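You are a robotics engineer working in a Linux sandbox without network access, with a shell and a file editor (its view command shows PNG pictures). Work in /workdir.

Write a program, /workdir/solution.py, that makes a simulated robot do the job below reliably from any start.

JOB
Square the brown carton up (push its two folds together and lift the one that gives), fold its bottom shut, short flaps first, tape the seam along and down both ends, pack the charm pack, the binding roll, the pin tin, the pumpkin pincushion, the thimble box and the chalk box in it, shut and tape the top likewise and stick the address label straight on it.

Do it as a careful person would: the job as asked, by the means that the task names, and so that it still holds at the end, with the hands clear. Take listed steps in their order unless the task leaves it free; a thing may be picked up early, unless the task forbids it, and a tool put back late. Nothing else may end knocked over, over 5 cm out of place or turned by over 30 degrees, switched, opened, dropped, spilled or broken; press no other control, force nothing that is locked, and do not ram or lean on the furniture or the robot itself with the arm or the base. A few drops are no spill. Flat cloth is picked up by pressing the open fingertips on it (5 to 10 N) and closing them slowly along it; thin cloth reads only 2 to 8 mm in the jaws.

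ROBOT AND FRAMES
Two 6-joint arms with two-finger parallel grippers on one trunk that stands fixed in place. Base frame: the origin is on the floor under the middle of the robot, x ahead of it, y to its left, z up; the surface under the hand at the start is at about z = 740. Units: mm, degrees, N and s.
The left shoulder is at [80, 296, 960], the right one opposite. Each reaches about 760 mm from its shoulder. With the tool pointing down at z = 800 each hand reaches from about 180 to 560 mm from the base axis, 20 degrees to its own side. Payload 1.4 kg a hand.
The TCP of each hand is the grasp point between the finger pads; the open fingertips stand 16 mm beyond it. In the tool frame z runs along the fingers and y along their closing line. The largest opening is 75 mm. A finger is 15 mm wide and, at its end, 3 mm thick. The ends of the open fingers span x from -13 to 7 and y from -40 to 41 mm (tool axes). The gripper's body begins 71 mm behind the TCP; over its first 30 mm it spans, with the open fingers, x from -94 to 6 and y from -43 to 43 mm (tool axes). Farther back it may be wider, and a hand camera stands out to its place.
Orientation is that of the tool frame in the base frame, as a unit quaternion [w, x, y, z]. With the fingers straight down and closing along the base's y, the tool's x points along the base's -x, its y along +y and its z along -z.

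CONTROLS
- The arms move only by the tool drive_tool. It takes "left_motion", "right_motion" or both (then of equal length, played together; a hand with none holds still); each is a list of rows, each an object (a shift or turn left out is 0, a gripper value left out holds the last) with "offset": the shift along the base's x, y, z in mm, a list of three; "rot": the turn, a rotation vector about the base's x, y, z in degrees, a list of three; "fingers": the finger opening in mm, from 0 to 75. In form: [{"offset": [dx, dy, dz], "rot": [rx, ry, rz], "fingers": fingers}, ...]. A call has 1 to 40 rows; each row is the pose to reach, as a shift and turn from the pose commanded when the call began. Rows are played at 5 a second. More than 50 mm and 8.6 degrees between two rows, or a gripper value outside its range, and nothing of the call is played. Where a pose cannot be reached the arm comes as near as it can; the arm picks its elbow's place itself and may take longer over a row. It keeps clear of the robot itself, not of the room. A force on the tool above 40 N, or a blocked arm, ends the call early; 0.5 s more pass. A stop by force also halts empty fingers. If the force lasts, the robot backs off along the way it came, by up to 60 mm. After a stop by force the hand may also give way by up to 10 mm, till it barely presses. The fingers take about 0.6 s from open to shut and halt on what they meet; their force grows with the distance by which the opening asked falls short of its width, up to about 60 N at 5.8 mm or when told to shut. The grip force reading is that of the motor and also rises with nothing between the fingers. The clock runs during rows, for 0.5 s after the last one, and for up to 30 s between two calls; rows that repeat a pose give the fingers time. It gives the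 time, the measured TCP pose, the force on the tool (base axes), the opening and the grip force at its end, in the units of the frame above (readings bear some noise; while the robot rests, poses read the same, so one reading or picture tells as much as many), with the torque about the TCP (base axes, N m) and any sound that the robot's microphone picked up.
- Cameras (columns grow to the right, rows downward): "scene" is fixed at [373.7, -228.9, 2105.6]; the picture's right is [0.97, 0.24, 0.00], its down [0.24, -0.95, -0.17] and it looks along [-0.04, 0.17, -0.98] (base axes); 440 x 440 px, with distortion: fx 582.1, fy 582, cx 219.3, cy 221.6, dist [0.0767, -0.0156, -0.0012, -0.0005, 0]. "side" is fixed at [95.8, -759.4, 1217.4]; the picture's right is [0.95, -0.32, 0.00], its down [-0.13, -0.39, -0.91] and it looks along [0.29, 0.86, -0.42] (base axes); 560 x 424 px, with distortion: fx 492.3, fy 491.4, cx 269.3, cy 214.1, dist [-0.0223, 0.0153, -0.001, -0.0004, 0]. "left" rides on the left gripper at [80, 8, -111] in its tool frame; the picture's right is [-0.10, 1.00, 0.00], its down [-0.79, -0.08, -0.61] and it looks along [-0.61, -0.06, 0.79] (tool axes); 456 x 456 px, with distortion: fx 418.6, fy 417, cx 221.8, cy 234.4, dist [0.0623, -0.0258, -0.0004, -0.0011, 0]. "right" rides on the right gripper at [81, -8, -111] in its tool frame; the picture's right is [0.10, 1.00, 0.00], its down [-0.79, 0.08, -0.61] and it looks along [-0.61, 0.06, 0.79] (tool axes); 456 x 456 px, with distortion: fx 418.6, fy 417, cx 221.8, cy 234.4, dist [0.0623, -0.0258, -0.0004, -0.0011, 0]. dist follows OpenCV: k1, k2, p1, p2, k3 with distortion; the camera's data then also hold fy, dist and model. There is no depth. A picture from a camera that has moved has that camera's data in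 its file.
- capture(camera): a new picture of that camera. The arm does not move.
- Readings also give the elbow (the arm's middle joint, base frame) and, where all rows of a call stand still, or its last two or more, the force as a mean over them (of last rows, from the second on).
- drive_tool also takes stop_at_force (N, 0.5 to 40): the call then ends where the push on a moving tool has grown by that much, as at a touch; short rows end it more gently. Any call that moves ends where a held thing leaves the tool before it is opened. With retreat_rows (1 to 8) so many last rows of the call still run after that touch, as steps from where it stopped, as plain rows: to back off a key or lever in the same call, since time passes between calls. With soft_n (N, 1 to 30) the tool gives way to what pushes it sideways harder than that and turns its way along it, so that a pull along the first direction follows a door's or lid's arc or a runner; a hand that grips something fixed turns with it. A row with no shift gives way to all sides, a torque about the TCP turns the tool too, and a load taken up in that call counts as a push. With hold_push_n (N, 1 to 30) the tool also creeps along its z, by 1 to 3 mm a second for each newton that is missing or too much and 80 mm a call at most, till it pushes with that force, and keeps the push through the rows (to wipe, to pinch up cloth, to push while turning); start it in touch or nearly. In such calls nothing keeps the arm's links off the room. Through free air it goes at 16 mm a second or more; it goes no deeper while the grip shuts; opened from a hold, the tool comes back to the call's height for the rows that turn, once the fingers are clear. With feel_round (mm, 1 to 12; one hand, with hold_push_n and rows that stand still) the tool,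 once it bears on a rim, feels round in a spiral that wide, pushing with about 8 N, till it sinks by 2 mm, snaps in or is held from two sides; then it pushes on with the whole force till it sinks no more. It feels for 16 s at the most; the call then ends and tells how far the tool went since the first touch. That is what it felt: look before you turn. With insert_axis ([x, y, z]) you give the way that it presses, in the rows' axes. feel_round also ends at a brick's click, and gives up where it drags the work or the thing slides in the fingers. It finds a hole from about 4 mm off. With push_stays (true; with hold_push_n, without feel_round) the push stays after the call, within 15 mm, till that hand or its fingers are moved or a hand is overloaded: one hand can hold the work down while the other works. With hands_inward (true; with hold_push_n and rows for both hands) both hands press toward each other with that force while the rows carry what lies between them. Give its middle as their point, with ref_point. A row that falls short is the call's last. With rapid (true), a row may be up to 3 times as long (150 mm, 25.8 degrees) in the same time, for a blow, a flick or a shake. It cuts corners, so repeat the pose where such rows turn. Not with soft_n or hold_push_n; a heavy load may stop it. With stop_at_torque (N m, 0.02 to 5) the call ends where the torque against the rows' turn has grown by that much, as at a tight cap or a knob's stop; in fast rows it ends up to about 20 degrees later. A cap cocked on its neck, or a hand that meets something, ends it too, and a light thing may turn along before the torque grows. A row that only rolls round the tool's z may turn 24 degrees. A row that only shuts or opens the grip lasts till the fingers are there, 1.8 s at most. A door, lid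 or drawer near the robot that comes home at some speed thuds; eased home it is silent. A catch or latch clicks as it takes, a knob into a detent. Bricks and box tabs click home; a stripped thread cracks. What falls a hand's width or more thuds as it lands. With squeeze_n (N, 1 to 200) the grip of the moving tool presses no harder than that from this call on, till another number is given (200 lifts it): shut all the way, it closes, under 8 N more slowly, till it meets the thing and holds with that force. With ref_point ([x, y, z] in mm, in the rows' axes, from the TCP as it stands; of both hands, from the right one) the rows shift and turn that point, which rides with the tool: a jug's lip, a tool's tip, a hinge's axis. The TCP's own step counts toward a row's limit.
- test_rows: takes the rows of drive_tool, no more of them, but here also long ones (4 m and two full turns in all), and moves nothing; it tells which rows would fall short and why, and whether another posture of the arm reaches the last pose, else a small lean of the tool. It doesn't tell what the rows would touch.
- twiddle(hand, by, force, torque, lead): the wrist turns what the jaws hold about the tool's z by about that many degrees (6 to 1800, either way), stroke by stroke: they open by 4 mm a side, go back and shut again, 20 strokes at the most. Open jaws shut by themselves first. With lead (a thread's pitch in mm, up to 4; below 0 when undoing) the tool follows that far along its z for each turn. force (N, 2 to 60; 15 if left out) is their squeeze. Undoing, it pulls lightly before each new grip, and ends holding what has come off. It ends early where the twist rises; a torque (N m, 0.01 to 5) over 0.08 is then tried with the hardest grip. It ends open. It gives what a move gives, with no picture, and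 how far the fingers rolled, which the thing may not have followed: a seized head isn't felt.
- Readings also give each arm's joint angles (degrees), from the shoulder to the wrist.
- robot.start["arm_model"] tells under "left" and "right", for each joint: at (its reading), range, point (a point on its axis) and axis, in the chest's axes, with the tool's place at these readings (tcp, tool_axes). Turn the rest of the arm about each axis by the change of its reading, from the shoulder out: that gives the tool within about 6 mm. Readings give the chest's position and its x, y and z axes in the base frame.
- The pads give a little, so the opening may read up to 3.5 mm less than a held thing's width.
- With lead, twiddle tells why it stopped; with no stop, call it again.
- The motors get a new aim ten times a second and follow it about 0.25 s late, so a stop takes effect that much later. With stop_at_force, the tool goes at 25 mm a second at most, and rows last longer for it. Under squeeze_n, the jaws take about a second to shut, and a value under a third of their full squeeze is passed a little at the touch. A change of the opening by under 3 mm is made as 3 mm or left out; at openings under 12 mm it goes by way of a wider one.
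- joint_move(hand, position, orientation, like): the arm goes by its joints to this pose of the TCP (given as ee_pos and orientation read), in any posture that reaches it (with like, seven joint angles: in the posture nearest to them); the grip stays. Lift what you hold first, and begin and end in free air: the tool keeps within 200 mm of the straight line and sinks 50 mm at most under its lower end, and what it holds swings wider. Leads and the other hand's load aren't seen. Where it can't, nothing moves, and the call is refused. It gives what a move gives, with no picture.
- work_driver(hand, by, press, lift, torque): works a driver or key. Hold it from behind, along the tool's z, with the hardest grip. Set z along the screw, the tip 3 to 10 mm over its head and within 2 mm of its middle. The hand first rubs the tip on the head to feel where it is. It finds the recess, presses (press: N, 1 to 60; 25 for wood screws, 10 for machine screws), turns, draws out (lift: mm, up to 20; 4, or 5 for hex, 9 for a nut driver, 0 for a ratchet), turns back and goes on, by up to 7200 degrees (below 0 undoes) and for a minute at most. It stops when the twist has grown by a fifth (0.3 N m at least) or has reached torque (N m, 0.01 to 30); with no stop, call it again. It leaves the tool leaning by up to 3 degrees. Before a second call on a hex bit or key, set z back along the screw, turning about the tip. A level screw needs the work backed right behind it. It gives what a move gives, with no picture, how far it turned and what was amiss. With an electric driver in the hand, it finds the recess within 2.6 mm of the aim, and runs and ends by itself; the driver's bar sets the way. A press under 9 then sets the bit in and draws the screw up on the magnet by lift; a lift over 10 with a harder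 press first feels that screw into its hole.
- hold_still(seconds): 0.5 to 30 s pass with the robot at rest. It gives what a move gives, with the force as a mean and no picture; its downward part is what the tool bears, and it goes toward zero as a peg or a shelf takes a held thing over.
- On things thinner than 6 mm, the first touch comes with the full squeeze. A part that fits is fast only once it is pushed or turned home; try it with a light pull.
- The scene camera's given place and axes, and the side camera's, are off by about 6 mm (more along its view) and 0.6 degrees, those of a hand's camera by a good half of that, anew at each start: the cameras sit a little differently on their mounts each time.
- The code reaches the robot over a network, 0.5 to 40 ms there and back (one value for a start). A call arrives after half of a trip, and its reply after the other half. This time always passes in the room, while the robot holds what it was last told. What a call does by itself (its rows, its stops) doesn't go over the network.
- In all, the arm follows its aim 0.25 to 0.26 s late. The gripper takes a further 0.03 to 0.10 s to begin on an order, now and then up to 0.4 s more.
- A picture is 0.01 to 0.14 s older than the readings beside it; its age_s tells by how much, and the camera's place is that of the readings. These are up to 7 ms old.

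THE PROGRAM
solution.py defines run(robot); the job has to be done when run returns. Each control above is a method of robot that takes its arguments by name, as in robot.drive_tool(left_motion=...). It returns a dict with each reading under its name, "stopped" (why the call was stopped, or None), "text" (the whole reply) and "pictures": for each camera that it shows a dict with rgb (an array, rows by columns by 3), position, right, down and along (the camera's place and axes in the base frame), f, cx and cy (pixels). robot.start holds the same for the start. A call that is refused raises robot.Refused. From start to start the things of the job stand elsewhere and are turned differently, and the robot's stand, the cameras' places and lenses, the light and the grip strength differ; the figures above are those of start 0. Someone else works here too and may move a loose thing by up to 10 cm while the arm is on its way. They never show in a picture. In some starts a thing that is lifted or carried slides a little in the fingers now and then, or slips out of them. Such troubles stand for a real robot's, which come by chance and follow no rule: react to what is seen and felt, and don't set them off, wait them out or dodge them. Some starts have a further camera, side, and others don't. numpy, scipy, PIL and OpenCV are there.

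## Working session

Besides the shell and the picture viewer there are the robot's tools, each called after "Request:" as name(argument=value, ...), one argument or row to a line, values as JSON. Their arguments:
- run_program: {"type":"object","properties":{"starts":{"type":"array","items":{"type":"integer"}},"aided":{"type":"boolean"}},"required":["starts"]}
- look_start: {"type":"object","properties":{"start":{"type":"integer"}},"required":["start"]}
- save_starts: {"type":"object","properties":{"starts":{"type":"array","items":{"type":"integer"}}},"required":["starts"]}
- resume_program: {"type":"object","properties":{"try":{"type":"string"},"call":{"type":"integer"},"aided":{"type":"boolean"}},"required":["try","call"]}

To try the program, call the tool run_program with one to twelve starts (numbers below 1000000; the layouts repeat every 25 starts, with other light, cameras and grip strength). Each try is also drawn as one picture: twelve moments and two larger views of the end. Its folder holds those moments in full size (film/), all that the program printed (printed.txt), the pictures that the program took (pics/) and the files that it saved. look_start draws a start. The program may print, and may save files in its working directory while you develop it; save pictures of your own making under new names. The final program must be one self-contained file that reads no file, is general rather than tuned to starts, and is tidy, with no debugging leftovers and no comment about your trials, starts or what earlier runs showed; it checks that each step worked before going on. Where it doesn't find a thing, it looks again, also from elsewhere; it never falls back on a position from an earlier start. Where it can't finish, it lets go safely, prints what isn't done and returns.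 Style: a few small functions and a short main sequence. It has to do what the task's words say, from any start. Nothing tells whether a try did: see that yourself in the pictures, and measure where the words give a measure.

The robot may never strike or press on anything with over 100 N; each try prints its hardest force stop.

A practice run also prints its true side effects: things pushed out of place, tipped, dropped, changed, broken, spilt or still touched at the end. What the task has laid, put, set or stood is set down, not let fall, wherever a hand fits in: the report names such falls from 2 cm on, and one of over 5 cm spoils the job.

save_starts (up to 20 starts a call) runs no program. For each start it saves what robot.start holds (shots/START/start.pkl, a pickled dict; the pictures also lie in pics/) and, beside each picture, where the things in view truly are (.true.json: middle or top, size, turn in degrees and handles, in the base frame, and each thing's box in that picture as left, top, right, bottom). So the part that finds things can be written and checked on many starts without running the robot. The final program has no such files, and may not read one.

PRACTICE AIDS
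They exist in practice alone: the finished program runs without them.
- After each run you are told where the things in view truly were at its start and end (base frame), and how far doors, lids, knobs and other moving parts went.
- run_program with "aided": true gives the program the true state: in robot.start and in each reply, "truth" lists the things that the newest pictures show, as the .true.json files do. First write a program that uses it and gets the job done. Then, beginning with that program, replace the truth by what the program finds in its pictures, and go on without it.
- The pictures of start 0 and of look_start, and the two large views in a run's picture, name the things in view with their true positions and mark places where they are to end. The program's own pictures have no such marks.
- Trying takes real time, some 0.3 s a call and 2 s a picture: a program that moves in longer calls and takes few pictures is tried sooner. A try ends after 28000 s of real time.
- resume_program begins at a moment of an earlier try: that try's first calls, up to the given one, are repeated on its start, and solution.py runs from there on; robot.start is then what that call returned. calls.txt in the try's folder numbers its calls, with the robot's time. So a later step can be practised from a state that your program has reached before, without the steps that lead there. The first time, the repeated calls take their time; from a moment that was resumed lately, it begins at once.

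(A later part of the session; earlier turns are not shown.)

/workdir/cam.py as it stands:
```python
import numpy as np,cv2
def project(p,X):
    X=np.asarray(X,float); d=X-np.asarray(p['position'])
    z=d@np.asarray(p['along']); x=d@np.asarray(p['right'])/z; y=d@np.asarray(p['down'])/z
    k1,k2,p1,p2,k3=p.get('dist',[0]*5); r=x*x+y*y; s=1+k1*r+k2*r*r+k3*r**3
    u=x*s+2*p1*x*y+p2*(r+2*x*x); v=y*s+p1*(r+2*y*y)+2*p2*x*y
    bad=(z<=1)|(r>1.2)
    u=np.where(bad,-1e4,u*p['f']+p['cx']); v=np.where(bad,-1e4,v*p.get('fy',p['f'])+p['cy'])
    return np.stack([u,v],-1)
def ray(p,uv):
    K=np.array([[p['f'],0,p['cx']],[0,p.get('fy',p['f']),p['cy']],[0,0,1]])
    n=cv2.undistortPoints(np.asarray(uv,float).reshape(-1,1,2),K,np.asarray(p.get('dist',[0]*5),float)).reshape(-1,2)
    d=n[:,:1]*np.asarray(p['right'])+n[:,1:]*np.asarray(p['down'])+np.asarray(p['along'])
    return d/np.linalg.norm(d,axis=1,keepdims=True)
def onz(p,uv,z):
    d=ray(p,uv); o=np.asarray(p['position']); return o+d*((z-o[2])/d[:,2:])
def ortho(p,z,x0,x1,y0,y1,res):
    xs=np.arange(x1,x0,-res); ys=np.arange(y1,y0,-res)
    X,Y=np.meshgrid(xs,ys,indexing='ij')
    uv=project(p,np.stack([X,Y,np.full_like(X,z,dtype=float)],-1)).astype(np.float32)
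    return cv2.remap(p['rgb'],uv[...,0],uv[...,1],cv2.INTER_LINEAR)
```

```bash
cd /workdir; cat src/base.py src/plan.py src/dev.py; cat mk lg crop
```

```text
import contextlib
import functools
import itertools
import math

import cv2
import numpy as np
from scipy.spatial.distance import cdist
from scipy.spatial.transform import Rotation

TABLE = 740.0
X, Y, Z = np.eye(3)
SIDE = {"left": 1.0, "right": -1.0}
OTHER = {"left": "right", "right": "left"}
LIMITS = np.array([[-148, 173], [-88, 118], [20, 175], [-88, 88], [2, 178], [-118, 118]], float)
SAG = np.array([0, 0.055, 0.07, 0.3, 0.9, 0])  # degrees for each N m at a joint
STIFFNESS = np.radians([80, 80, 80, 10, 10, 10])  # N m for each degree that a motor trails its aim


class Failed(Exception):
    """A step could not be done."""


# ---------------------------------------------------------------- geometry

def vec(*a):
    return np.array(a, float)


def norm(v):
    return float(np.linalg.norm(v))


def unit(v):
    return np.asarray(v, float) / norm(v)


def wrap(deg, period=360.0):
    return (deg + period / 2) % period - period / 2


def cos(deg):
    return np.cos(np.radians(deg))


def sin(deg):
    return np.sin(np.radians(deg))


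def heading(v):
    return math.degrees(math.atan2(v[1], v[0]))


def rotmat(v):
    return cv2.Rodrigues(np.radians(np.asarray(v, float)))[0]


def rotvec(R):
    return np.degrees(Rotation.from_matrix(R).as_rotvec())


class Pose:
    """A place and an orientation; pose * pose chains them and pose * points moves points."""

    def __init__(self, p=(0, 0, 0), R=None):
        self.p = np.array(p, float)
        self.R = np.eye(3) if R is None else R

    def __mul__(self, other):
        if isinstance(other, Pose):
            return Pose(self.p + self.R @ other.p, self.R @ other.R)
        return np.asarray(other, float) @ self.R.T + self.p

    def __add__(self, shift):
        return Pose(self.p + shift, self.R)

    def inv(self):
        return Pose(-self.R.T @ self.p, self.R.T)

    def toward(self, other, share):
        return Pose(self.p + share * (other.p - self.p), rotmat(share * rotvec(other.R @ self.R.T)) @ self.R)

    def gap(self, other):
        """Millimetres and degrees to another pose."""
        return norm(other.p - self.p), norm(rotvec(other.R @ self.R.T))


def axes(along, camera_side):
    """Tool axes with the fingers along one direction and the camera toward another."""
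    z = unit(along)
    x = unit(camera_side - z * np.dot(camera_side, z))
    return np.column_stack([x, np.cross(z, x), z])


DOWN = axes(-Z, -X)


# ---------------------------------------------------------------- arm model

def shoulder(hand):
    return vec(60, 300 * SIDE[hand], 960)


def joints(hand, pose):
    """Joint angles for a pose, and by how many degrees they keep inside their ranges."""
    s, R = SIDE[hand], pose.R
    w = pose.p - 166.3 * R[:, 2] - 44.0 * R[:, 0] - shoulder(hand)
    az = math.atan2(w[1], w[0])
    c, n = math.cos(az), math.sin(az)
    A = np.array([[c, n, 0], [-n, c, 0], [0, 0, 1]]) @ R
    yaw = math.asin(max(-1.0, min(1.0, A[1, 2])))
    pitch = math.atan2(-A[2, 2], A[0, 2])
    roll = math.atan2(A[1, 0], A[1, 1])
    r = math.hypot(w[0], w[1]) - 20 - 74 * math.cos(pitch)
    h = w[2] + 74 * math.sin(pitch)
    reach = math.hypot(r, h)
    d = min(max(reach, 20.0), 516.0)
    lift = math.atan2(r, h) - math.acos((264 ** 2 + d * d - 252.24 ** 2) / (528 * d))
    elbow = math.pi - math.acos((264 ** 2 + 252.24 ** 2 - d * d) / (528 * 252.24)) + 0.24017
    q = np.degrees([-s * az, lift, elbow, pitch + math.pi / 2 - lift - elbow,
                    math.pi / 2 + s * yaw, -s * roll])
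    return q, min((q - LIMITS[:, 0]).min(), (LIMITS[:, 1] - q).min(), 515 - reach)


def forward(hand, q):
    """The tool's pose at these joint angles, and each joint's point and axis."""
    s = SIDE[hand]
    links = ((shoulder(hand), -s * Z, q[0]), (20 * X, Y, q[1]), (264 * Z, Y, q[2] - 90),
             (vec(245, 0, 60), Y, q[3]), (74 * X, s * Z, q[4] - 90), (0 * X, -s * X, q[5]))
    p, R, points, hinges = np.zeros(3), np.eye(3), [], []
    for shift, axis, angle in links:
        p = p + R @ shift
        points.append(p)
        hinges.append(R @ axis)
        R = R @ rotmat(axis * angle)
    tool = Pose(p + R @ vec(166.3, 0, -44), R @ np.column_stack([-Z, Y, X]))
    return tool, np.array(points), np.array(hinges)


def sag(hand, q):
    """How far each joint gives under the arm's own weight."""
    tool, P, A = forward(hand, q)
    centres = np.array([(P[1] + P[2]) / 2, (P[2] + P[3]) / 2, P[4], P[4] + 20 * tool.R[:, 2], P[4] + 80 * tool.R[:, 2]])
    weights = vec(1.3, 0.9, 0.45, 0.35, 0.6) * 9.81e-3
    moments = np.array([weights[max(j - 1, 0):] @ (centres[max(j - 1, 0):] - P[j]) for j in range(6)])
    return SAG * (moments[:, 0] * A[:, 1] - moments[:, 1] * A[:, 0])


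def subdivide(hands, a, b):
    """Even steps between two sets of joint angles, each short enough for one row."""
    count, haste = 0.5, 2
    while haste > 1:
        count = math.ceil(count * haste)
        steps = np.linspace(a, b, count + 1)
        ways = [[forward(hand, q[k])[0] for q in steps] for k, hand in enumerate(hands)]
        haste = np.max([p.gap(q) / vec(44, 7.6) for way in ways for p, q in zip(way, way[1:])])
    return steps[1:]


class Arm:
    """One arm, with the errors between what its motors read and where it truly is."""

    def __init__(self, name):
        self.name = name
        self.errors = np.zeros(15)  # joint offsets, base shift, camera shift, camera turn
        self.push = np.zeros(3)  # the force that the tool is to exert
        self.point = vec(0, 0, 16)  # where on the tool it does so
        self.load = (0.0, np.zeros(3))  # the weight carried, and where on the tool
        self.held = np.zeros((0, 4))  # balls that fill what is carried, in tool axes

    def true(self, read):
        q = joints(self.name, read)[0]
        return forward(self.name, q + self.errors[:6] + sag(self.name, q))[0] + self.errors[6:9]

    def angles(self, pose):
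        q = joints(self.name, pose + -self.errors[6:9])[0] - self.errors[:6]
        return q - sag(self.name, q)

    def command(self, pose, push):
        """The motor angles to aim at for the soft arm to stand at a pose while it pushes."""
        q = self.angles(pose)
        tool, P, A = forward(self.name, q)
        moments = np.cross(tool * self.point - P, push) + np.cross(tool * self.load[1] - P, Z * self.load[0])
        torques = (moments * A).sum(1) / 1000
        return np.clip(q + torques / STIFFNESS + torques * SAG, *LIMITS.T)

    def lacking(self):
        """The further force that would take the working point to its goal."""
        tool, P, A = forward(self.name, self.angles(self.goal))
        J = np.cross(A, tool * self.point - P)
        give = J.T @ (np.radians(1 / STIFFNESS)[:, None] * J) / 1000
        return np.linalg.solve(give + 0.3 * np.eye(3), self.lag)

    @property
    def lag(self):
        return self.goal * self.point - self.pose * self.point

    def margin(self, pose):
        q, room = joints(self.name, pose + -self.errors[6:9])
        q = q - self.errors[:6]
        return min(room, (q - LIMITS[:, 0]).min(), (LIMITS[:, 1] - q).min(), (q[2] - 35) / 2)

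    def update(self, reply):
        w, x, y, z = reply[self.name + "_orientation"]
        self.read = Pose(reply[self.name + "_ee_pos"], Rotation.from_quat([x, y, z, w]).as_matrix())
        self.force = np.array(reply[self.name + "_wrist_force"])
        self.width = reply[self.name + "_gripper_width"]

    @property
    def pose(self):
        return self.true(self.read)


class Rig:
    """The robot, driven in true poses."""

    def __init__(self, robot):
        self.robot = robot
        self.left, self.right = Arm("left"), Arm("right")
        self.arms = {"left": self.left, "right": self.right}
        self.fixed = {name: np.zeros(6) for name in robot.start["pictures"] if name not in SIDE}
        self.things = {}  # the blocks that each known thing fills
        self.note(robot.start)
        for arm in self.arms.values():
            arm.aim, arm.goal = arm.read, arm.pose

    def blocks(self, *but):
        return [b for name, blocks in self.things.items() if name not in but for b in blocks]

    def note(self, reply):
        self.reply = reply
        for arm in self.arms.values():
            arm.update(reply)

    def play(self, tracks, fingers=None, **options):
        """Plays a list of (pose, push) for each hand, easing in and out; tells whether all of it was played."""
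        arms = [self.arms[name] for name in tracks]
        stations = [[joints(arm.name, arm.aim)[0]] + [arm.command(*row) for row in tracks[arm.name]] for arm in arms]
        stations = np.array(stations).swapaxes(0, 1)
        steps = [stations[0]] + [q for a, b in zip(stations, stations[1:]) for q in subdivide(list(tracks), a, b)]
        for first in range(0, len(steps) - 1, 38):
            q = np.pad(steps[first:first + 39], ((1, 2), (0, 0), (0, 0)), "edge")
            aims = [[forward(name, a)[0] for a in (q[:-2, k] + q[1:-1, k] + q[2:, k]) / 3] for k, name in enumerate(tracks)]
            for arm, poses in zip(arms, aims):
                rows = [{"offset": (a.p - arm.aim.p).tolist(), "rot": rotvec(a.R @ arm.aim.R.T).tolist()} for a in poses]
                if fingers and arm.name in fingers:
                    rows[0]["fingers"] = float(fingers[arm.name])
                options[arm.name + "_motion"] = rows
            self.note(self.robot.drive_tool(**options))
            if self.reply["stopped"] or "as far as the arm can" in self.reply["text"]:
                for arm in arms:
                    self.settle(arm)
                return False
            for arm, poses in zip(arms, aims):
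                arm.aim, (arm.goal, arm.push) = poses[-1], tracks[arm.name][-1]
        return True

    def settle(self, arm):
        """After a call that ended early, aims the arm at where it stands."""
        arm.aim, arm.goal, arm.push = arm.read, arm.pose, np.zeros(3)
        x, y, z, w = Rotation.from_matrix(arm.aim.R).as_quat()
        with contextlib.suppress(self.robot.Refused):
            self.note(self.robot.joint_move(hand=arm.name, position=arm.aim.p.tolist(), orientation=[w, x, y, z]))

    def move(self, speed=150, spin=36, fingers=None, push=None, rest=0, **goals):
        """Moves the hands in straight lines through their waypoints, in step; a new push builds up on the first leg."""
        ways = {name: goals.pop(name) for name in SIDE if name in goals}
        ways = {name: [self.arms[name].goal] + (w if isinstance(w, list) else [w]) for name, w in ways.items()}
        pushes = {name: (self.arms[name].push, (push or {}).get(name, np.zeros(3))) for name in ways}
        tracks = {name: [] for name in ways}
        for k in range(1, max(map(len, ways.values()))):
            legs = {name: (w[min(k - 1, len(w) - 1)], w[min(k, len(w) - 1)]) for name, w in ways.items()}
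            far, angle = np.max([a.gap(b) for a, b in legs.values()], axis=0)
            change = max(norm(b - a) for a, b in pushes.values()) if k == 1 else 0
            rows = max(1, math.ceil(5 * max(far / speed, angle / spin) + change / 4 - 0.01))
            for name, (a, b) in legs.items():
                old, new = pushes[name]
                tracks[name] += [(a.toward(b, s), new if k > 1 else old + s * (new - old)) for s in np.arange(1, rows + 1) / rows]
        return self.play({name: t + t[-1:] * rest for name, t in tracks.items()}, fingers, **goals)

    def lead(self, limit=15, tries=3, near=4, **ways):
        """Leads the hands through waypoints, pushing as hard as it takes up to a limit; tells the last lag in mm."""
        arms = [self.arms[name] for name in ways]
        for poses in zip(*ways.values()):
            for _ in range(tries):
                push = {arm.name: arm.push + arm.lacking() for arm in arms}
                push = {name: f * min(1, limit / (norm(f) + 0.01)) for name, f in push.items()}
                self.move(speed=60, push=push, **dict(zip(ways, poses)))
                lag = max(norm(arm.lag) for arm in arms)
                if lag < near:
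                    break
        return lag

    def grip(self, rows=2, squeeze=None, **widths):
        options = {} if squeeze is None else {"squeeze_n": squeeze}
        return self.play({name: [(self.arms[name].goal, self.arms[name].push)] * rows for name in widths}, widths, **options)


# ---------------------------------------------------------------- keeping clear

class Block:
    """A box-shaped obstacle."""

    def __init__(self, pose, size):
        self.pose, self.half = pose, np.asarray(size, float) / 2


def upright(p, yaw=0.0):
    return Pose(p, rotmat(yaw * Z))


def tip(p, R):
    """The tool pose with these axes whose fingertips are at p."""
    return Pose(p - 16 * R[:, 2], R)


@functools.cache
def gripper_balls(width):
    """Balls (x, y, z, radius) that fill the gripper in tool axes, the fingertips first."""
    finger = ((16, 2, (-5, 4)), (0, 4.5, (-19, -8, 2)), (-18, 7.5, (-32, -16, -1)), (-34, 10, (-52, -28, -4)), (-52, 12, (-84, -58, -32, -6)))
    balls = [(x, s * (width / 2 + r), z, r) for z, r, xs in finger for x in xs for s in (1, -1)]
    balls += [(x, y, -68, 13) for x in (-82, -57, -32, -7) for y in (-31, 0, 31)]
    balls += [(-44, 0, z, 31) for z in (-95, -120, -145, -170)]
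    return np.array(balls + [(x, 0, -117, 8) for x in (0, 20, 40, 60)] + [(88, 0, -113, 22)], float)


def arm_balls(arm, pose, width):
    """Balls that fill the gripper, the wrist and the arm, and last what it holds."""
    s, q = SIDE[arm.name], joints(arm.name, pose)[0]
    out = vec(cos(q[0]), -s * sin(q[0]), 0)
    pitch = q[1:4].sum() - 90
    ahead, above = out * cos(pitch) - Z * sin(pitch), out * sin(pitch) + Z * cos(pitch)
    wrist = pose * vec(-44, 0, -166.3)
    root = shoulder(arm.name) + 20 * out
    elbow = root + 264 * (out * sin(q[1]) + Z * cos(q[1]))
    shares = np.array([[0], [0.2], [0.4], [0.6], [0.8]])
    links = np.vstack([wrist + 40 * above, wrist + 80 * above, wrist - 37 * ahead,
                       (wrist - 74 * ahead) * (1 - shares) + elbow * shares, elbow * (1 - shares) + root * shares])
    balls = gripper_balls(round(width))
    return (np.vstack([pose * balls[:, :3], links, pose * arm.held[:, :3]]),
            np.concatenate([balls[:, 3], np.full(len(links), 38), arm.held[:, 3]]))


def distances(points, blocks):
    """Signed distance from each point to the nearest block."""
    p, R, half = (np.array(a) for a in zip(*((b.pose.p, b.pose.R, b.half) for b in blocks)))
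    d = np.abs((points - p[:, None]) @ R) - half[:, None]
    return (np.linalg.norm(np.maximum(d, 0), axis=2) + np.minimum(d.max(2), 0)).min(0)


def between(one, other):
    """The gap between two sets of balls."""
    return (cdist(one[0], other[0]) - one[1][:, None] - other[1]).min()


BODY = [Block(Pose((55, 300 * s, 870)), (115, 115, 260)) for s in (1, -1)] + [Block(Pose((-40, 0, 1200)), (160, 160, 1000))]


def gap(arm, pose, width, blocks, touched=(), other=None):
    """The millimetres that an arm keeps from everything; its fingertips may meet the table and what is touched."""
    points, radii = balls = arm_balls(arm, pose, width)
    gaps = [(points[10:, 2] - radii[10:]).min() - TABLE, (distances(points[:56], BODY) - radii[:56]).min()]
    if blocks:
        gaps.append((distances(points, blocks) - radii).min())
    if touched:
        gaps.append((distances(points[16:], touched) - radii[16:]).min())
    if other:
        gaps.append(between(balls, other) - 10)
    return min(gaps)


def room(arm, pose, *surroundings):
    """The least that a pose leaves to spare, in degrees of a joint or in millimetres."""
    margin = arm.margin(pose)
    return margin - 50 if margin < 0 else min(margin, gap(arm, pose, *surroundings))


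def route(start, end, spare):
    """Joint angles that lead from start to end and keep clear, grown as a tree from either end."""
    ends = [(q, spare(q) - 2) for q in (start, end)]

    def free(a, b):
        steps = np.linspace(a, b, 2 + int(np.abs(b - a).max() / 2))
        return all(spare(q) >= min(20, *(least + norm(q - e) / 2 for e, least in ends)) for q in steps[::-1])

    if free(start, end):
        return [start, end]
    trees, rng = ([[start]], [[end]]), np.random.default_rng(0)
    for k in range(1500):
        mine, theirs = trees[k % 2], trees[1 - k % 2]
        way = mine[int(len(mine) * rng.random() ** 2)]
        q = np.clip(way[-1] + rng.normal(0, 1, 6) * rng.uniform(5, 30), LIMITS[:, 0] + 8, LIMITS[:, 1] - 8)
        if free(way[-1], q):
            mine.append(way + [q])
            near = min(theirs, key=lambda w: norm(w[-1] - q))
            if free(q, near[-1]):
                return (mine[-1] + near[::-1])[::-1 if k % 2 else 1]
    raise Failed("no free way for the arm")


def travel(g, hand, goal, width=None):
    """Takes a hand to a pose, clear of everything, and sets its fingers."""
    arm, other = g.arms[hand], g.arms[OTHER[hand]]
    if width is not None and width < arm.width - 5:
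        g.grip(**{hand: width})
    blocks, other = g.blocks(), arm_balls(other, other.pose, other.width)

    def spare(q):
        pose = forward(hand, q)[0]
        sound = norm(joints(hand, pose)[0] - q) < 1 and norm((pose * vec(-44, 0, -166) - shoulder(hand))[:2]) > 70
        return gap(arm, arm.true(pose), max(arm.width, width or 0), blocks, (), other) if sound else -np.inf

    if arm.margin(goal) < -5 or spare(arm.angles(goal)) < 0:
        raise Failed(f"the {hand} hand cannot get to {np.round(goal.p)}")
    way = route(arm.angles(arm.goal), arm.angles(goal), spare)
    return g.play({hand: [(arm.true(forward(hand, q)[0]), 0 * Z) for q in way[1:]]}, None if width is None else {hand: width})


def best(options, rate):
    """The option whose worst rating is highest, and that rating; rate yields an option's ratings one by one."""
    winner, record = None, -np.inf
    for option in options:
        worst = np.inf
        for rating in rate(option):
            worst = min(worst, rating)
            if worst <= record:
                break
        else:
            winner, record = option, worst
    return winner, record

import pickle, re
np.set_printoptions(precision=1, suppress=True, linewidth=200)
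_LOG = open('log.txt', 'w') if __name__ != 'x' else None
def log(*a):
    print(*a, file=_LOG, flush=True)
def tape_up(robot):
    orig = robot.drive_tool
    class P:
        n = 0; g = None
        def __getattr__(s, k):
            f = getattr(robot, k)
            if k in ('start', 'Refused'): return f
            def call(**kw):
                keep(P.g) if P.g else 0
                r = f(**kw); P.n += 1
                odd = [l for l in r['text'].split('\n') if not l.startswith(('t:', 'left_', 'right_', 'chest', 'left joints', 'right joints', 'taken', 'truth', 'stops so'))]
                if odd or r['stopped']: log('  #%d' % P.n, k, r['stopped'], odd)
                return r
            return call
    return P()
def dev0(robot):
    g = Rig(tape_up(robot))
    g.fixed = {'scene': vec(1.98+3,.21-2.5,-.03,-.13,-.37,.07), 'side': vec(-1.74+3,-.21-2.5,-1.1,-.02,.3,.17)}
    g.left.errors = vec(-.34,.5,.42,2.96,-.21,1.16, 13.15+3,4.59-2.5,8.8, 1.55,.39,-3.66,.01,-.08,0)
    g.right.errors = vec(-.64,.2,-.5,-3.4,-3.81,-.8, -17.5+1.5,-4.29-2.5,9, -7.3,4.06,1.,.14,.16,-.17)
    g.T = {}; g.pics = []; g.rec = []
    for a in g.arms.values(): a.goal = a.pose
    resume(g)
    return g
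SHORT = {'brown carton': 'box'}
def snap(g, *cams, tag='', show=('brown carton',)):
    seen = {}
    for c in cams:
        r = g.robot.capture(camera=c)
        p = dict(r['pictures'][c]); p['name'] = c
        cam = Pose(p['position'], np.column_stack([p['right'], p['down'], p['along']]))
        if c in SIDE:
            a = g.arms[c]; rel = a.read.inv() * cam
            cam = a.pose * Pose(rel.p + a.errors[9:12], rotmat(a.errors[12:]) @ rel.R); p['tcp'] = (a.pose.p, a.pose.R)
        else: cam = Pose(cam.p + g.fixed[c][:3], rotmat(g.fixed[c][3:]) @ cam.R)
        p['position'] = cam.p; p['right'], p['down'], p['along'] = cam.R.T
        p['hands'] = {h: (m.pose.p, m.pose.R, m.width) for h, m in g.arms.items()}; p['truth'] = r.get('truth'); p['tag'] = tag
        g.pics.append(p)
        seen.update({t['name']: t for t in r.get('truth', [])})
    pickle.dump(g.pics, open('pics.pkl', 'wb'))
    state(g, tag, seen, show)
def state(g, tag='', seen=None, show=('brown carton',)):
    seen = seen or {t['name']: t for t in g.reply.get('truth', [])}
    g.T.update(seen)
    g.rec.append(dict(n=type(g.robot).n, tag=tag, reply={k: v for k, v in g.reply.items() if k != 'pictures'}, seen=seen, **{h: dict(aim=joints(h, m.aim)[0], read=joints(h, m.read)[0], pose=(m.pose.p, m.pose.R), goal=(m.goal.p, m.goal.R), push=m.push) for h, m in g.arms.items()}))
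    pickle.dump(g.rec, open('rec.pkl', 'wb'))
    o = []
    for n, t in sorted(seen.items()):
        if 'now' in t: o.append(''.join(w[0] for w in n.split()[2:]).upper().replace('F', 'f', 0)[:2] + '=%d' % t['now'])
        elif n in show: o.append('%s%s y%d t%d' % (n.split()[-1], np.array(t['centre'], int), t['yaw'], t['tilt']))
    a = ' | '.join('%s %s e%s F%s w%.0f' % (h[0], np.round(m.pose.p).astype(int), np.round(m.pose.p - m.goal.p).astype(int), np.round(m.force).astype(int), m.width) for h, m in g.arms.items())
    old = getattr(g, 'said', []); g.said = o
    log('#%d' % type(g.robot).n, tag, re.sub(r'\[ +', '[', re.sub(' +', ' ', a)), ' '.join(x for x in o if x not in old and not x.endswith(('=0', '=1'))))

import base64, io
RESUME = None
_ST = open('states.bin', 'wb')
class _Pk(pickle.Pickler):
    def persistent_id(s, o):
        if type(o).__module__ == Pose.__module__ and not isinstance(o, type): return (type(o).__name__, dict(o.__dict__))
class _Up(pickle.Unpickler):
    def persistent_load(s, i):
        o = globals()[i[0]].__new__(globals()[i[0]]); o.__dict__.update(i[1]); return o
def keep(g):
    b = io.BytesIO()
    _Pk(b).dump(({h: dict(a.__dict__) for h, a in g.arms.items()}, {k: v for k, v in g.__dict__.items() if k not in ('robot', 'arms', 'left', 'right', 'reply', 'pics', 'rec')}))
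    pickle.dump((type(g.robot).n, b.getvalue()), _ST); _ST.flush()
def resume(g):
    P = type(g.robot); P.g = g
    if RESUME:
        P.n = RESUME[0]
        arms, rest = _Up(io.BytesIO(base64.b64decode(RESUME[1]))).load()
        for h, d in arms.items(): g.arms[h].__dict__.update(d)
        g.__dict__.update(rest)
def looking(hand, target, direction, far, side=-X):
    """tool pose whose camera looks along direction at target; the fingers are opposite to side"""
    R = axes(direction, side) @ rotmat(26 * Y)
    return Pose(np.array(target) - unit(direction) * far - R @ vec(80, 8 * SIDE[hand], -111), R)
#!/usr/bin/env python3
# mk files... [@run:call]
import sys,pickle,base64,glob,os,py_compile
os.chdir('/workdir')
fs=[a for a in sys.argv[1:] if a[0]!='@']
s=''.join(open(f).read() for f in ['src/base.py','src/plan.py','src/dev.py']+fs)
for a in sys.argv[1:]:
    if a[0]=='@':
        r,c,*k=a[1:].split(':'); d=glob.glob(f'runs/{r}*')[0]; f=open(d+'/states.bin','rb'); S={}
        try:
            while 1: n,b=pickle.load(f); S[n]=b
        except EOFError: pass
        s+='\nRESUME = (%s, %r)\n'%(c,base64.b64encode(S[int((k or [c])[0])])); print(d)
open('solution.py','w').write(s); py_compile.compile('solution.py',doraise=True)
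#!/bin/bash
cd /workdir; R=$(ls -dt runs/*/ | head -1); echo $R; cat $R/log.txt
#!/usr/bin/env python3
# crop glob x y w h scale cols : crops of the newest run's pictures -> v/a.png
import sys,glob,os,cv2,numpy as np
os.chdir('/workdir'); R=sorted(glob.glob('runs/*/'),key=os.path.getmtime)[-1]
x,y,w,h=map(int,sys.argv[2:6]); s=float(sys.argv[6]); c=int(sys.argv[7]); skip=int(sys.argv[8]) if len(sys.argv)>8 else 1
o=[]; cv2.imwrite('v/a.png',np.zeros((8,8,3),'uint8'))
for f in sorted(glob.glob(R+'pics/'+sys.argv[1]+'.png'))[skip:]:
    i=cv2.resize(cv2.imread(f)[y:y+h,x:x+w],None,fx=s,fy=s,interpolation=cv2.INTER_CUBIC if s>1 else cv2.INTER_AREA); i=(255*(i/255)**.7).astype('uint8')
    cv2.putText(i,f.split('/')[-1][:-4],(3,12),0,.4,(0,255,255)); o.append(i)
while len(o)%c:o.append(o[0]*0)
cv2.imwrite('v/a.png',np.vstack([np.hstack(o[i:i+c]) for i in range(0,len(o),c)]))
```

```bash
cd /workdir; for f in lib1 sq f2 f6 f7 f8 t5 t8 t9 ; do echo "#### $f"; cat exp/$f.py; done
```

```text
#### lib1

def way(*L): return {h:[l[h] for l in L] for h in SIDE}
def attitudes(hand, p, tilts=(10,22,34,46,58,68), turns=range(-90,91,30), rolls=range(-100,101,20)):
    az = heading(p - vec(60,300*SIDE[hand],0))
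    return [rotmat((az+t)*Z) @ rotmat(-a*Y) @ rotmat((r-t)*Z) @ DOWN for a in tilts for t in turns for r in rolls]
def hinge(rim, d):
    """frame on a flap's crease: x outward, z up; d = 0, 180 long flaps; 90, 270 short"""
    return rim * upright((0,0,0), d) * Pose((101,0,-4) if d % 180 else (71,0,0))
def flap(rim, d, a): return hinge(rim,d) * Pose(R=rotmat(-a*Y))
def flap_block(rim, d, a): return Block(flap(rim,d,a)*Pose(35*Z), (4, 136 if d % 180 else 196, 70))
def carton_blocks(rim, short, long):
    h=rim.p[2]-TABLE
    return [Block(rim*Pose(-h/2*Z),(146,206,h))]+[flap_block(rim,d,short if d%180 else long) for d in (0,90,180,270)]
def pair(g, spots, scenes, width=0):
    """spots: hand -> points; scenes: per point (blocks, touched)"""
    good={}
    for h in SIDE:
        r=[(best([R],lambda R:(room(g.arms[h],tip(p,R),width,*s) for p,s in zip(spots[h],scenes)))[1],k,R) for k,R in enumerate(attitudes(h,spots[h][0]))]
        good[h]=[(v,R,arm_balls(g.arms[h],tip(spots[h][-2],R),width)) for v,k,R in sorted(r,reverse=True)[:60]]
    def rate(o):
        yield o[0][0]; yield o[1][0]
        yield between(o[0][2],o[1][2])*.5
    o,r=best(itertools.product(good['left'],good['right']),rate)
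    return dict(left=o[0][1],right=o[1][1]),r
def fold_pair(g, rim, ds, others, end, M, offs=(-40,0,40)):
    def rad(a): return np.interp(a,(0,90),(52,45))
    def spot(d,a,off): return flap(rim,d,a)*vec(5,off*(1 if d==ds['left'] else -1),rad(a))
    A=(-25,0,30,60,90,end)
    scenes=[([flap_block(rim,d+90,others) for d in ds.values()] if others<45 else [],[flap_block(rim,d,max(a,0)) for d in ds.values()]+[flap_block(rim,d,180) for d in (0,90,180,270)]) for a in A]
    r,off,R=max(((r,off,R) for off in offs for R,r in [pair(g,{h:[spot(d,a,off) for a in A] for h,d in ds.items()},scenes)]),key=lambda x:x[0])
    log('fold',r,off,[(R[h][:,2],R[h][:,0]) for h in R])
    def at(a,dz=0): return {h:tip(spot(d,a,off)+dz*Z,R[h]) for h,d in ds.items()}
    for h in SIDE: travel(g,h,at(-25,30)[h],0); state(g,'came')
    g.move(**at(-20),speed=80); g.move(**at(0),speed=80); snap(g,'left',tag='a0')
    for a0,a1 in((0,15),(15,30),(30,60),(60,90),(90,end)):
        g.play({h:[(at(a)[h],-flap(rim,d,a).R[:,0]*min(a/15,1)*M/rad(a)) for a in np.linspace(a0,a1,7)[1:]] for h,d in ds.items()}); state(g,'a%d'%a1)
    snap(g,'side')
    g.move(**way(at(end),at(90),at(60),at(30,10),at(0,50)),speed=100); state(g,'free')
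def true_rim(g, z=912):
    snap(g,'side',tag='look')
    t=g.T['brown carton']; a=g.T['brown carton right wall']['now']; y=t['yaw']
    return upright(vec(*t['centre'][:2],z)+71.5*vec(cos(y+a),sin(y+a),0),y+90)
ROLLER=vec(141,-50,0); REV=Pose((-52,-17,0),axes(-Z,X))
def gun_at(rim,s,z,th,x=0):
    R=rim.R@np.column_stack([(0,sin(th),-cos(th)),(0,-cos(th),-sin(th)),(-1,0,0)])
    return Pose(rim*vec(x,s,z)-R@ROLLER,R)*REV
#### sq

def run(robot):
    g = dev0(robot)
    RL = axes(vec(0,-.8,-1), -X); RR = axes(vec(0,.1,-1), Y)
    def atl(*p): return Pose(vec(*p) - RL @ vec(0,0,16), RL)
    def at(*p): return Pose(vec(*p) - RR @ vec(0,0,16), RR)
    x = 325
    g.swing(left=atl(x, 90, 880), right=at(x, -280, 880), fingers=dict(left=0, right=20))
    zl, zr = 743.5, 746.5
    g.move(left=atl(x, 88, 746), right=at(x, -276, zr + 6), speed=80)
    g.move(left=atl(x, 78, zl), right=at(x, -268, zr + 6), push=dict(left=-2*Z)); state(g)
    f = 18
    g.move(left=atl(x, 80, zl), right=at(x, -266, zr + 6), push=dict(left=vec(0,-f,-2-f*.2), right=f*Y)); state(g, 'push%d' % f)
    g.move(right=at(x, -264, zr + 30), push=dict(right=f*Y), speed=30); state(g, 'lift')
    def arc(a, r=140, out=4): return at(x, -121 - r * cos(a) - out, zr + r * sin(a))
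    f = 6
    g.move(left=atl(x, 80, zl), right=arc(20), push=dict(left=vec(0,-f,-4), right=f*Y), speed=40); state(g, 'a20')
    g.move(right=arc(30), push=dict(right=f*Y), speed=40); state(g, 'a30')
    g.move(left=atl(x, 80, zl), right=arc(45, 135), push=dict(left=vec(0,-2,-4), right=2*Y), speed=40); state(g, 'a45')
    for a in (60, 75, 90):
        g.move(right=arc(a, 132), speed=60)
    g.robot.hold_still(seconds=30)
    g.move(right=g.right.goal + -110 * Y, speed=40); state(g, 'release after 30s')
    g.robot.hold_still(seconds=30); g.grip(right=60); state(g, 'after 30s more')
    # straddle the corner
    def strad(a):
        R = axes(vec(0, sin(110 - a / 2 - 30), -cos(110 - a / 2 - 30)), -X)
        return Pose(vec(345, -120 - 140 * cos(a), 746 + 140 * sin(a)) + R[:, 2] * 6, R)
    g.move(right=g.right.goal + vec(0, -30, 30)); g.swing(right=strad(45) + vec(0, -40, 20))
    g.move(right=[strad(40) + vec(0, -40, 0), strad(45)]); snap(g, 'right')
    for a in (70, 90, 105):
        g.move(right=strad(a), push=dict(right=vec(0, 3, -4 if a > 80 else 0)), speed=60); state(g, 'a%d' % a)
    snap(g, 'right', 'side')
    g.move(right=strad(105), push=dict(right=vec(0, 1, -8)))
    g.move(left=[g.left.goal + vec(0, 20, 30), g.left.goal + vec(0, 170, 150)]); state(g, 'left away')
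    for a in (120, 135, 145):
        g.move(right=strad(a), push=dict(right=vec(0, 0, -4)), speed=60); state(g, 'a%d' % a)
    snap(g, 'right', 'side')
    g.move(right=[strad(120), strad(100) + 40 * Z, strad(90) + 80 * Z], speed=60)
    snap(g, 'side'); keep(g)
#### f2

def way(*L): return {h:[l[h] for l in L] for h in SIDE}
def standing(K, K1, lam, sig, cam):
    def hold(deep,a=0,up=0): return Pose((-121,0,72),rotmat(a*Y)) * tip(vec(deep,0,up), axes(vec(cos(sig),sin(sig),0), cam*vec(-sin(sig),cos(sig),0)))
    def tilted(M,r,foot): return M*Pose(foot,rotmat(r*Y))*Pose((-121,0,72))
    f0,f1=vec(121,0,-72),vec(-72,0,-121)
    return [K*hold(-20,lam,8),K*hold(25,lam,10),tilted(K,lam/2,f0)*hold(27,lam/2,23),tilted(K,lam,f0)*hold(28),tilted(K,lam,f0+15*Z)*hold(28),
      tilted(K1,70,f1+15*Z)*hold(28),tilted(K1,70,f1+Z)*hold(28),tilted(K1,90,f1)*hold(22,-20,-5),tilted(K1,90,f1)*hold(22,-20,-5)+50*Z]
def run(robot):
    g = dev0(robot)
    K=upright((386,-28,813),-3); K1=upright((400,-70,861),15)
    o,r=best(itertools.product((30,),range(-30,76,15),(1,-1)),lambda o:(room(g.right,p,30,[],[Block(K,(102,204,144))] if k<2 else ()) for k,p in enumerate(standing(K,K1,*o))))
    log(o,r)
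    if r<2: return
    P=standing(K,K1,*o)
    g.swing(right=P[0]+70*Z,fingers=dict(right=50))
    g.move(right=P[:2],speed=80); snap(g,'side',tag='under')
    g.move(right=P[2:4],speed=60); state(g,'hooked')
    g.grip(rows=4,right=0,squeeze=30); state(g,'gripped')
    for p in P[4:7]: g.move(right=p,speed=80); state(g)
    snap(g,'side')
    g.grip(right=35); g.move(right=P[7:],speed=60); snap(g,'side')
    def hands(z, half, lean=.6):
        return {h:K1*tip(vec(0,s*half,z), axes(vec(0,-s*lean,-1),-X)) for h,s in SIDE.items()}
    def flap(a,r=55): return hands(47+r*cos(a)+4*sin(a),100-r*sin(a)+4*cos(a))
    g.swing(**hands(170,140),fingers=dict(right=0))
    g.move(**flap(-25))
    for a in (0,20,-20,40,-10,65,0,90,20,115,50,135,60):
        b=getattr(g,'a',-25); g.a=a
        g.move(**way(*[flap(x) for x in np.linspace(b,a,5)[1:]]),speed=50); state(g,'f%d'%a)
        if a==135: snap(g,'side')
    snap(g,'side')
    keep(g)
#### f6
def run(robot):
    g = dev0(robot)
    rim=true_rim(g); log(rim.p)
    g.things['carton']=carton_blocks(rim,0,0)
    for d in (90,270):
        sh=g.T['brown carton right wall']['now']-90
        H=rim*Pose((0,101*sin(d),-4))*upright((0,0,0),d+sh)
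        G=H.inv()*tip(H.p+48*Z-3*rim.R[:,0],rotmat(sh*Z)@rim.R@rotmat(-30*Y)@DOWN)
        def held(a): return H*Pose(R=rotmat(-a*Y))*G
        log([g.right.margin(held(a)) for a in (0,30,58)])
        travel(g,'right',held(0)+45*Z,40); g.move(right=held(0)); g.grip(right=0,squeeze=25); state(g,'gripped')
        g.play(dict(right=[(held(a),-3*Z) for a in np.linspace(0,60,12)])); state(g,'g60')
        g.play(dict(right=[(held(a),-1*Z) for a in np.linspace(55,26,6)])); g.grip(right=30); state(g,'let go')
        g.move(right=held(26)*Pose(-45*Z),speed=80)
    rim=true_rim(g); log(rim.p)
    g.things['carton']=carton_blocks(rim,26,0)
    RR=rim.R@rotmat(-30*Y)@DOWN
    RL=rim.R@rotmat(-80*Z)@rotmat(-42*Y)@DOWN
    def left(a,r=48): return tip(flap(rim,90,a)*vec(4,0,r),RL)
    def right(a,r=48): return tip(flap(rim,270,a)*vec(3,-5,r)+38*rim.R[:,1],RR)
    travel(g,'left',left(-5)+30*Z,0); travel(g,'right',right(0)+45*Z,75)
    g.move(left=[left(0),left(25)],right=[right(0),right(25)],speed=80); state(g,'a0')
    g.right.point=vec(0,-37,16)
    for a in(42,60,80):
        g.lead(left=[left(a)],right=[right(a)]); state(g,'a%d'%a)
    g.lead(left=[left(98,38)]); state(g,'l98')
    g.lead(right=[right(80,62)],near=2); state(g,'slid')
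    g.right.point=vec(0,0,16)
    g.lead(right=[right(92,63)],near=2); state(g,'down')
    g.move(left=left(98,36)+rim.R@vec(0,50,70)); g.lead(right=[right(92,63)],near=2); snap(g,'side',tag='held')
    g.things['carton']=carton_blocks(rim,90,0)
    def spot(a): return flap(rim,0,a)*vec(5,65,50)
    o=arm_balls(g.right,g.right.pose,75)
    R,r=best(attitudes('left',spot(0)),lambda R:(room(g.left,tip(spot(a),R),0,[],[flap_block(rim,0,max(a,0))],o) for a in (-25,0,30,60)))
    log(r,R[:,2],R[:,0])
    travel(g,'left',tip(spot(-25),R)+20*Z,0); g.move(left=[tip(spot(-20),R),tip(spot(0),R)],speed=80); state(g,'far0')
    for a in(15,30,45,60):
        g.lead(left=[tip(spot(a),R)]); state(g,'a%d'%a)
    snap(g,'side')
    keep(g)
#### f7
def run(robot):
    g = dev0(robot)
    rim=true_rim(g); g.things['carton']=carton_blocks(rim,26,0)
    RR=rim.R@rotmat(-30*Y)@DOWN
    RL=rim.R@rotmat(-85*Z)@rotmat(-62*Y)@DOWN
    def left(a): return tip(flap(rim,90,a)*vec(6,0,np.interp(a,(25,80),(45,30))),RL)
    def right(a,r=48): return tip(flap(rim,270,a)*vec(3,-5,r)+38*rim.R[:,1],RR)
    travel(g,'left',left(-15)+10*Z,0); travel(g,'right',right(0)+45*Z,75)
    g.move(left=[left(0),left(25)],right=[right(0),right(25)],speed=80); state(g,'a0')
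    g.right.point=vec(0,-37,16)
    for a in(42,60,80):
        g.lead(left=[left(a)],right=[right(a)]); state(g,'a%d'%a)
    g.lead(left=[left(98)],near=2); state(g,'l98')
    g.lead(right=[right(80,62)],near=2); state(g,'slid')
    g.right.point=vec(0,0,16)
    g.lead(right=[right(90,63)],near=2); state(g,'down')
    g.move(left=left(98)+rim.R@vec(0,40,20)); g.lead(right=[right(90,63)],near=2); state(g,'held')
    g.things['carton']=carton_blocks(rim,90,0)
    R=rim.R@rotmat(-90*Z)@rotmat(-58*Y)@DOWN
    G=flap(rim,0,0).inv()*tip(flap(rim,0,0)*vec(0,74,48),R)
    def held(a): return flap(rim,0,a)*G
    o=arm_balls(g.right,g.right.pose,75)
    log([(g.left.margin(held(a)),between(arm_balls(g.left,held(a),3),o)) for a in (0,20,42)])
    travel(g,'left',held(0)*Pose(-45*Z),40); g.move(left=held(0),speed=80); g.grip(left=0,squeeze=25); state(g,'gripped')
    g.play(dict(left=[(held(a),-4*Z) for a in np.linspace(0,42,9)])); snap(g,'side',tag='g42')
    g.left.point=G.inv()*vec(0,74,0)
    g.move(left=held(42),push=dict(left=-12*Z))
    g.move(right=g.right.goal+rim.R@vec(0,-15,95),speed=80); state(g,'out')
    RN=rim.R@rotmat(35*Z)@rotmat(-40*Y)@DOWN
    def near(a): return tip(flap(rim,180,a)*vec(6,0,48),RN)
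    g.things['carton'][1]=flap_block(rim,0,42)
    travel(g,'right',near(-25),0); g.move(right=near(0),speed=80)
    for a in(15,30,50,70,90):
        g.lead(right=[near(a)]); state(g,'n%d'%a)
    g.move(right=near(90),push=dict(right=-14*Z)); snap(g,'side')
    g.play(dict(left=[(held(a),-1*Z) for a in np.linspace(42,18,6)])); g.grip(left=50)
    g.left.point=vec(0,25,16)
    def far(a): return tip(flap(rim,0,a)*vec(3,68,45)-26*rim.R[:,0],R)
    g.move(left=far(18))
    for a in(35,55,75,90):
        g.lead(left=[far(a)]); state(g,'f%d'%a)
    g.left.point=vec(0,0,16)
    g.move(left=far(90),push=dict(left=-18*Z)); state(g,'press')
    g.move(right=g.right.goal+60*Z); snap(g,'side',tag='shut')
    keep(g)
#### f8
def run(robot):
    g = dev0(robot)
    rim=true_rim(g)
    R=rim.R@rotmat(-90*Z)@rotmat(-58*Y)@DOWN
    G=flap(rim,0,0).inv()*tip(flap(rim,0,0)*vec(0,70,48),R)
    def held(a): return flap(rim,0,a)*G
    def near(a): return tip(flap(rim,180,a)*vec(4,-55,np.interp(a,(0,90),(56,42))),rim.R@rotmat(28*Z)@rotmat(-np.interp(a,(0,90),(58,40))*Y)@DOWN)
    g.things['carton']=carton_blocks(rim,90,0); g.things['carton'][1]=flap_block(rim,0,45)
    travel(g,'right',near(-25),0); g.move(right=near(0),speed=80); state(g,'n0')
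    for a in(15,30,50,70,90):
        g.lead(right=[near(a)],left=[held(46)]); state(g,'n%d'%a)
    g.play(dict(left=[(held(a),-4*Z) for a in np.linspace(42,70,6)])); snap(g,'side',tag='g70')
    g.play(dict(left=[(held(a),-1*Z) for a in np.linspace(70,35,6)])); g.grip(left=24)
    g.move(left=g.left.goal*Pose(-50*Z),speed=80); state(g,'gone')
    g.move(right=[near(70),near(45),near(40)+50*Z],speed=80)
    g.move(right=g.right.goal+rim.R@vec(-20,-120,0))
    rim=true_rim(g); g.left.point=vec(0,0,16)
    R=rim.R@rotmat(-85*Z)@rotmat(-50*Y)@DOWN
    def both(z): return tip(rim*vec(z/9,72,z),R)
    g.things['carton']=carton_blocks(rim,90,40)
    travel(g,'left',both(70),75)
    g.move(left=both(42))
    for z in (30,15,3): g.lead(left=[both(z)],limit=25,near=2); state(g,'z%d'%z)
    snap(g,'side',tag='shut')
    keep(g)
#### t5
ROLLER=vec(141,-50,0)
def run(robot):
    g = dev0(robot)
    gun0 = upright((382,-363,769),10); gun1=upright((400,-380,769),62)
    nat = Pose((-75,-17,0), DOWN); rev=Pose((-52,-17,0),axes(-Z,X))
    g.right.point=vec(0,0,16)
    travel(g,'right',gun0*nat+70*Z,55)
    g.move(right=gun0*nat+2*Z, speed=100); g.grip(rows=4,right=0,squeeze=200); state(g,'gripped')
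    g.right.load=(4.3, nat.inv()*vec(20,-5,0))
    g.move(right=[gun0*nat+25*Z,gun1*nat+25*Z,gun1*nat+2*Z], speed=80); g.right.load=(0,0*Z); g.move(right=gun1*nat+2*Z)
    g.grip(right=55); g.move(right=gun1*nat+90*Z); snap(g,'side',tag='turned',show=('tape gun',))
    log([k for k in g.T])
    t=[v for k,v in g.T.items() if 'tape' in k][0]; gun1=upright(t['centre'],t['yaw'])
    g.things['gun']=[Block(gun1,(310,130,58))]
    travel(g,'right',gun1*rev+80*Z,55); del g.things['gun']
    g.move(right=gun1*rev+2*Z, speed=100); g.grip(rows=4,right=0); state(g,'gripped')
    g.right.load=(4.3, rev.inv()*vec(20,-5,0))
    g.move(right=gun1*rev+80*Z, speed=80); snap(g,'side','right',tag='lifted',show=('tape gun',))
    B=[(u,-17,0,18) for u in(-140,-110)]+[(34,10,0,60),(100,-30,0,32),(135,-42,0,28)]
    g.right.held=np.array([[*(rev.inv()*vec(*b[:3])),b[3]] for b in B])
    rim=true_rim(g); g.rim=rim
    g.things['carton']=carton_blocks(rim,90,80)
    def gun(s,z,th):
        R=rim.R@np.column_stack([(0,sin(th),-cos(th)),(0,-cos(th),-sin(th)),(-1,0,0)])
        return Pose(rim*vec(0,s,z)-R@ROLLER,R)*rev
    for a in((-140,-30,0),(-114,-30,0),(-100,13,0),(0,13,0),(40,13,-20),(100,13,-45),(114,-50,-50)): log(a,joints('right',gun(*a)))
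    travel(g,'right',gun(-150,0,0)); snap(g,'side','right',tag='ready',show=('tape gun',))
    keep(g)
#### t8
def run(robot):
    g = dev0(robot); rim=g.rim; T=rim.R[:,1]; r=g.right
    def st(tag,pic=0):
        (snap(g,'side',tag=tag) if pic else 0); log(tag,'roller',rim.inv()*(r.pose*r.point),r.push@rim.R,r.force@rim.R)
    ok=False
    for th in(0,25,45):
        g.move(right=[gun_at(rim,-120,-55,th)],speed=60)
        for f in(1.5,3,4.5,6):
            g.move(right=gun_at(rim,-113,-55,th),push=dict(right=f*T),rest=2); ok='rip' in g.reply['text'].replace('grip',''); st('th%d f%.1f'%(th,f))
            if ok: break
        if ok: break
    st('stuck',1)
    for z in(-20,10):
        g.move(right=gun_at(rim,-113,z,th),push=dict(right=4*T+1*Z),speed=40); st('z%d'%z)
    g.move(right=gun_at(rim,-95,18,th),push=dict(right=2*T),speed=40); st('corner',1)
    g.move(right=gun_at(rim,-90,14,th),push=dict(right=2*T-8*Z),speed=40)
    g.move(right=gun_at(rim,10,14,0),push=dict(right=2*T-8*Z),speed=40); st('mid',1)
    g.move(left=g.left.goal); g.move(left=[g.left.goal+30*Z]); st('free',1)
    g.things={}; travel(g,'left',Pose((230,480,990),DOWN))
    g.move(right=gun_at(rim,90,14,-55),push=dict(right=2*T-8*Z),speed=40,spin=20); st('end',1)
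    g.move(right=gun_at(rim,102,14,-55),push=dict(right=2*T-2*Z),speed=40); st('edge')
    g.play(dict(right=[(gun_at(rim,103+13*sin(a),13*cos(a),-55),2*T*cos(a)-2*Z) for a in np.linspace(0,90,7)])); st('corner',1)
    g.move(right=gun_at(rim,110,-55,-55),push=dict(right=-2*Z),speed=40); st('down',1)
    for th in(-45,-35,-25,-15):
        g.move(right=gun_at(rim,116,-60,th),push=dict(right=-2*Z),speed=40); ok='snap' in g.reply['text']; st('cut%d'%th)
        if ok: break
    g.move(right=[gun_at(rim,150,-60,th),gun_at(rim,150,50,th)],speed=60); st('off',1)
    g.move(right=[gun_at(rim,-220,50,0)],speed=100); snap(g,'side','scene')
    rim=true_rim(g)
    travel(g,'left',looking('left',rim*vec(0,100,-20),-T-.8*Z+.4*X,260,-Z)); snap(g,'left')
    keep(g)
#### t9
def run(robot):
    g = dev0(robot); rim=g.rim; T=rim.R[:,1]; r=g.right
    def st(tag,pic=0):
        t=g.reply['t']; (snap(g,'side',tag=tag) if pic else 0); log(tag,rim.inv()*(r.pose*r.point),np.round(r.force@rim.R),t)
    def rip(): return 'rip' in g.reply['text'].replace('grip','')
    for th in(0,25,45):
        g.move(right=[gun_at(rim,-120,-42,th)],speed=60)
        for f in(.7,1.5,3,4.5):
            g.move(right=gun_at(rim,-113,-42,th),push=dict(right=f*T),rest=2); ok=rip(); st('th%d f%.1f'%(th,f))
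            if ok: break
        if ok: break
    g.move(right=[gun_at(rim,-135,-42,th),gun_at(rim,-135,-10,0)],speed=60); st('off',1)
    g.move(right=[gun_at(rim,-135,-40,th),gun_at(rim,-115,-40,th)],speed=60)
    for z in(-32,-24,-16,-8,0):
        g.move(right=gun_at(rim,-113,z,th),push=dict(right=max(f,2)*T),speed=40); st('z%d'%z)
    g.move(right=[gun_at(rim,-108,12,th),gun_at(rim,-92,14,th),gun_at(rim,-92,14,0)],speed=40); st('corner',1)
    for s,f in((-85,1),(-70,1),(-55,1),(-45,2),(-35,2),(-25,3),(-15,3),(-5,4),(5,4),(15,5),(25,5)):
        g.move(right=gun_at(rim,s,14,0),push=dict(right=-f*Z),speed=40); st('s%d f%d'%(s,f),s in(-55,-35,-15,25))
    g.move(left=g.left.goal); g.move(left=[g.left.goal+30*Z])
    g.things={}; travel(g,'left',Pose((230,480,990),DOWN))
    g.move(right=gun_at(rim,25,14,-55),push=dict(right=-4*Z),speed=40,spin=20); st('turned',1)
    for s in(35,45,55,65,75,85,95):
        g.move(right=gun_at(rim,s,14,-55),push=dict(right=-4*Z),speed=40); st('s%d'%s,s in(65,95))
    g.move(right=gun_at(rim,95,14,-55));g.move(right=gun_at(rim,110,50,-55)); st('up',1)
    keep(g)
```

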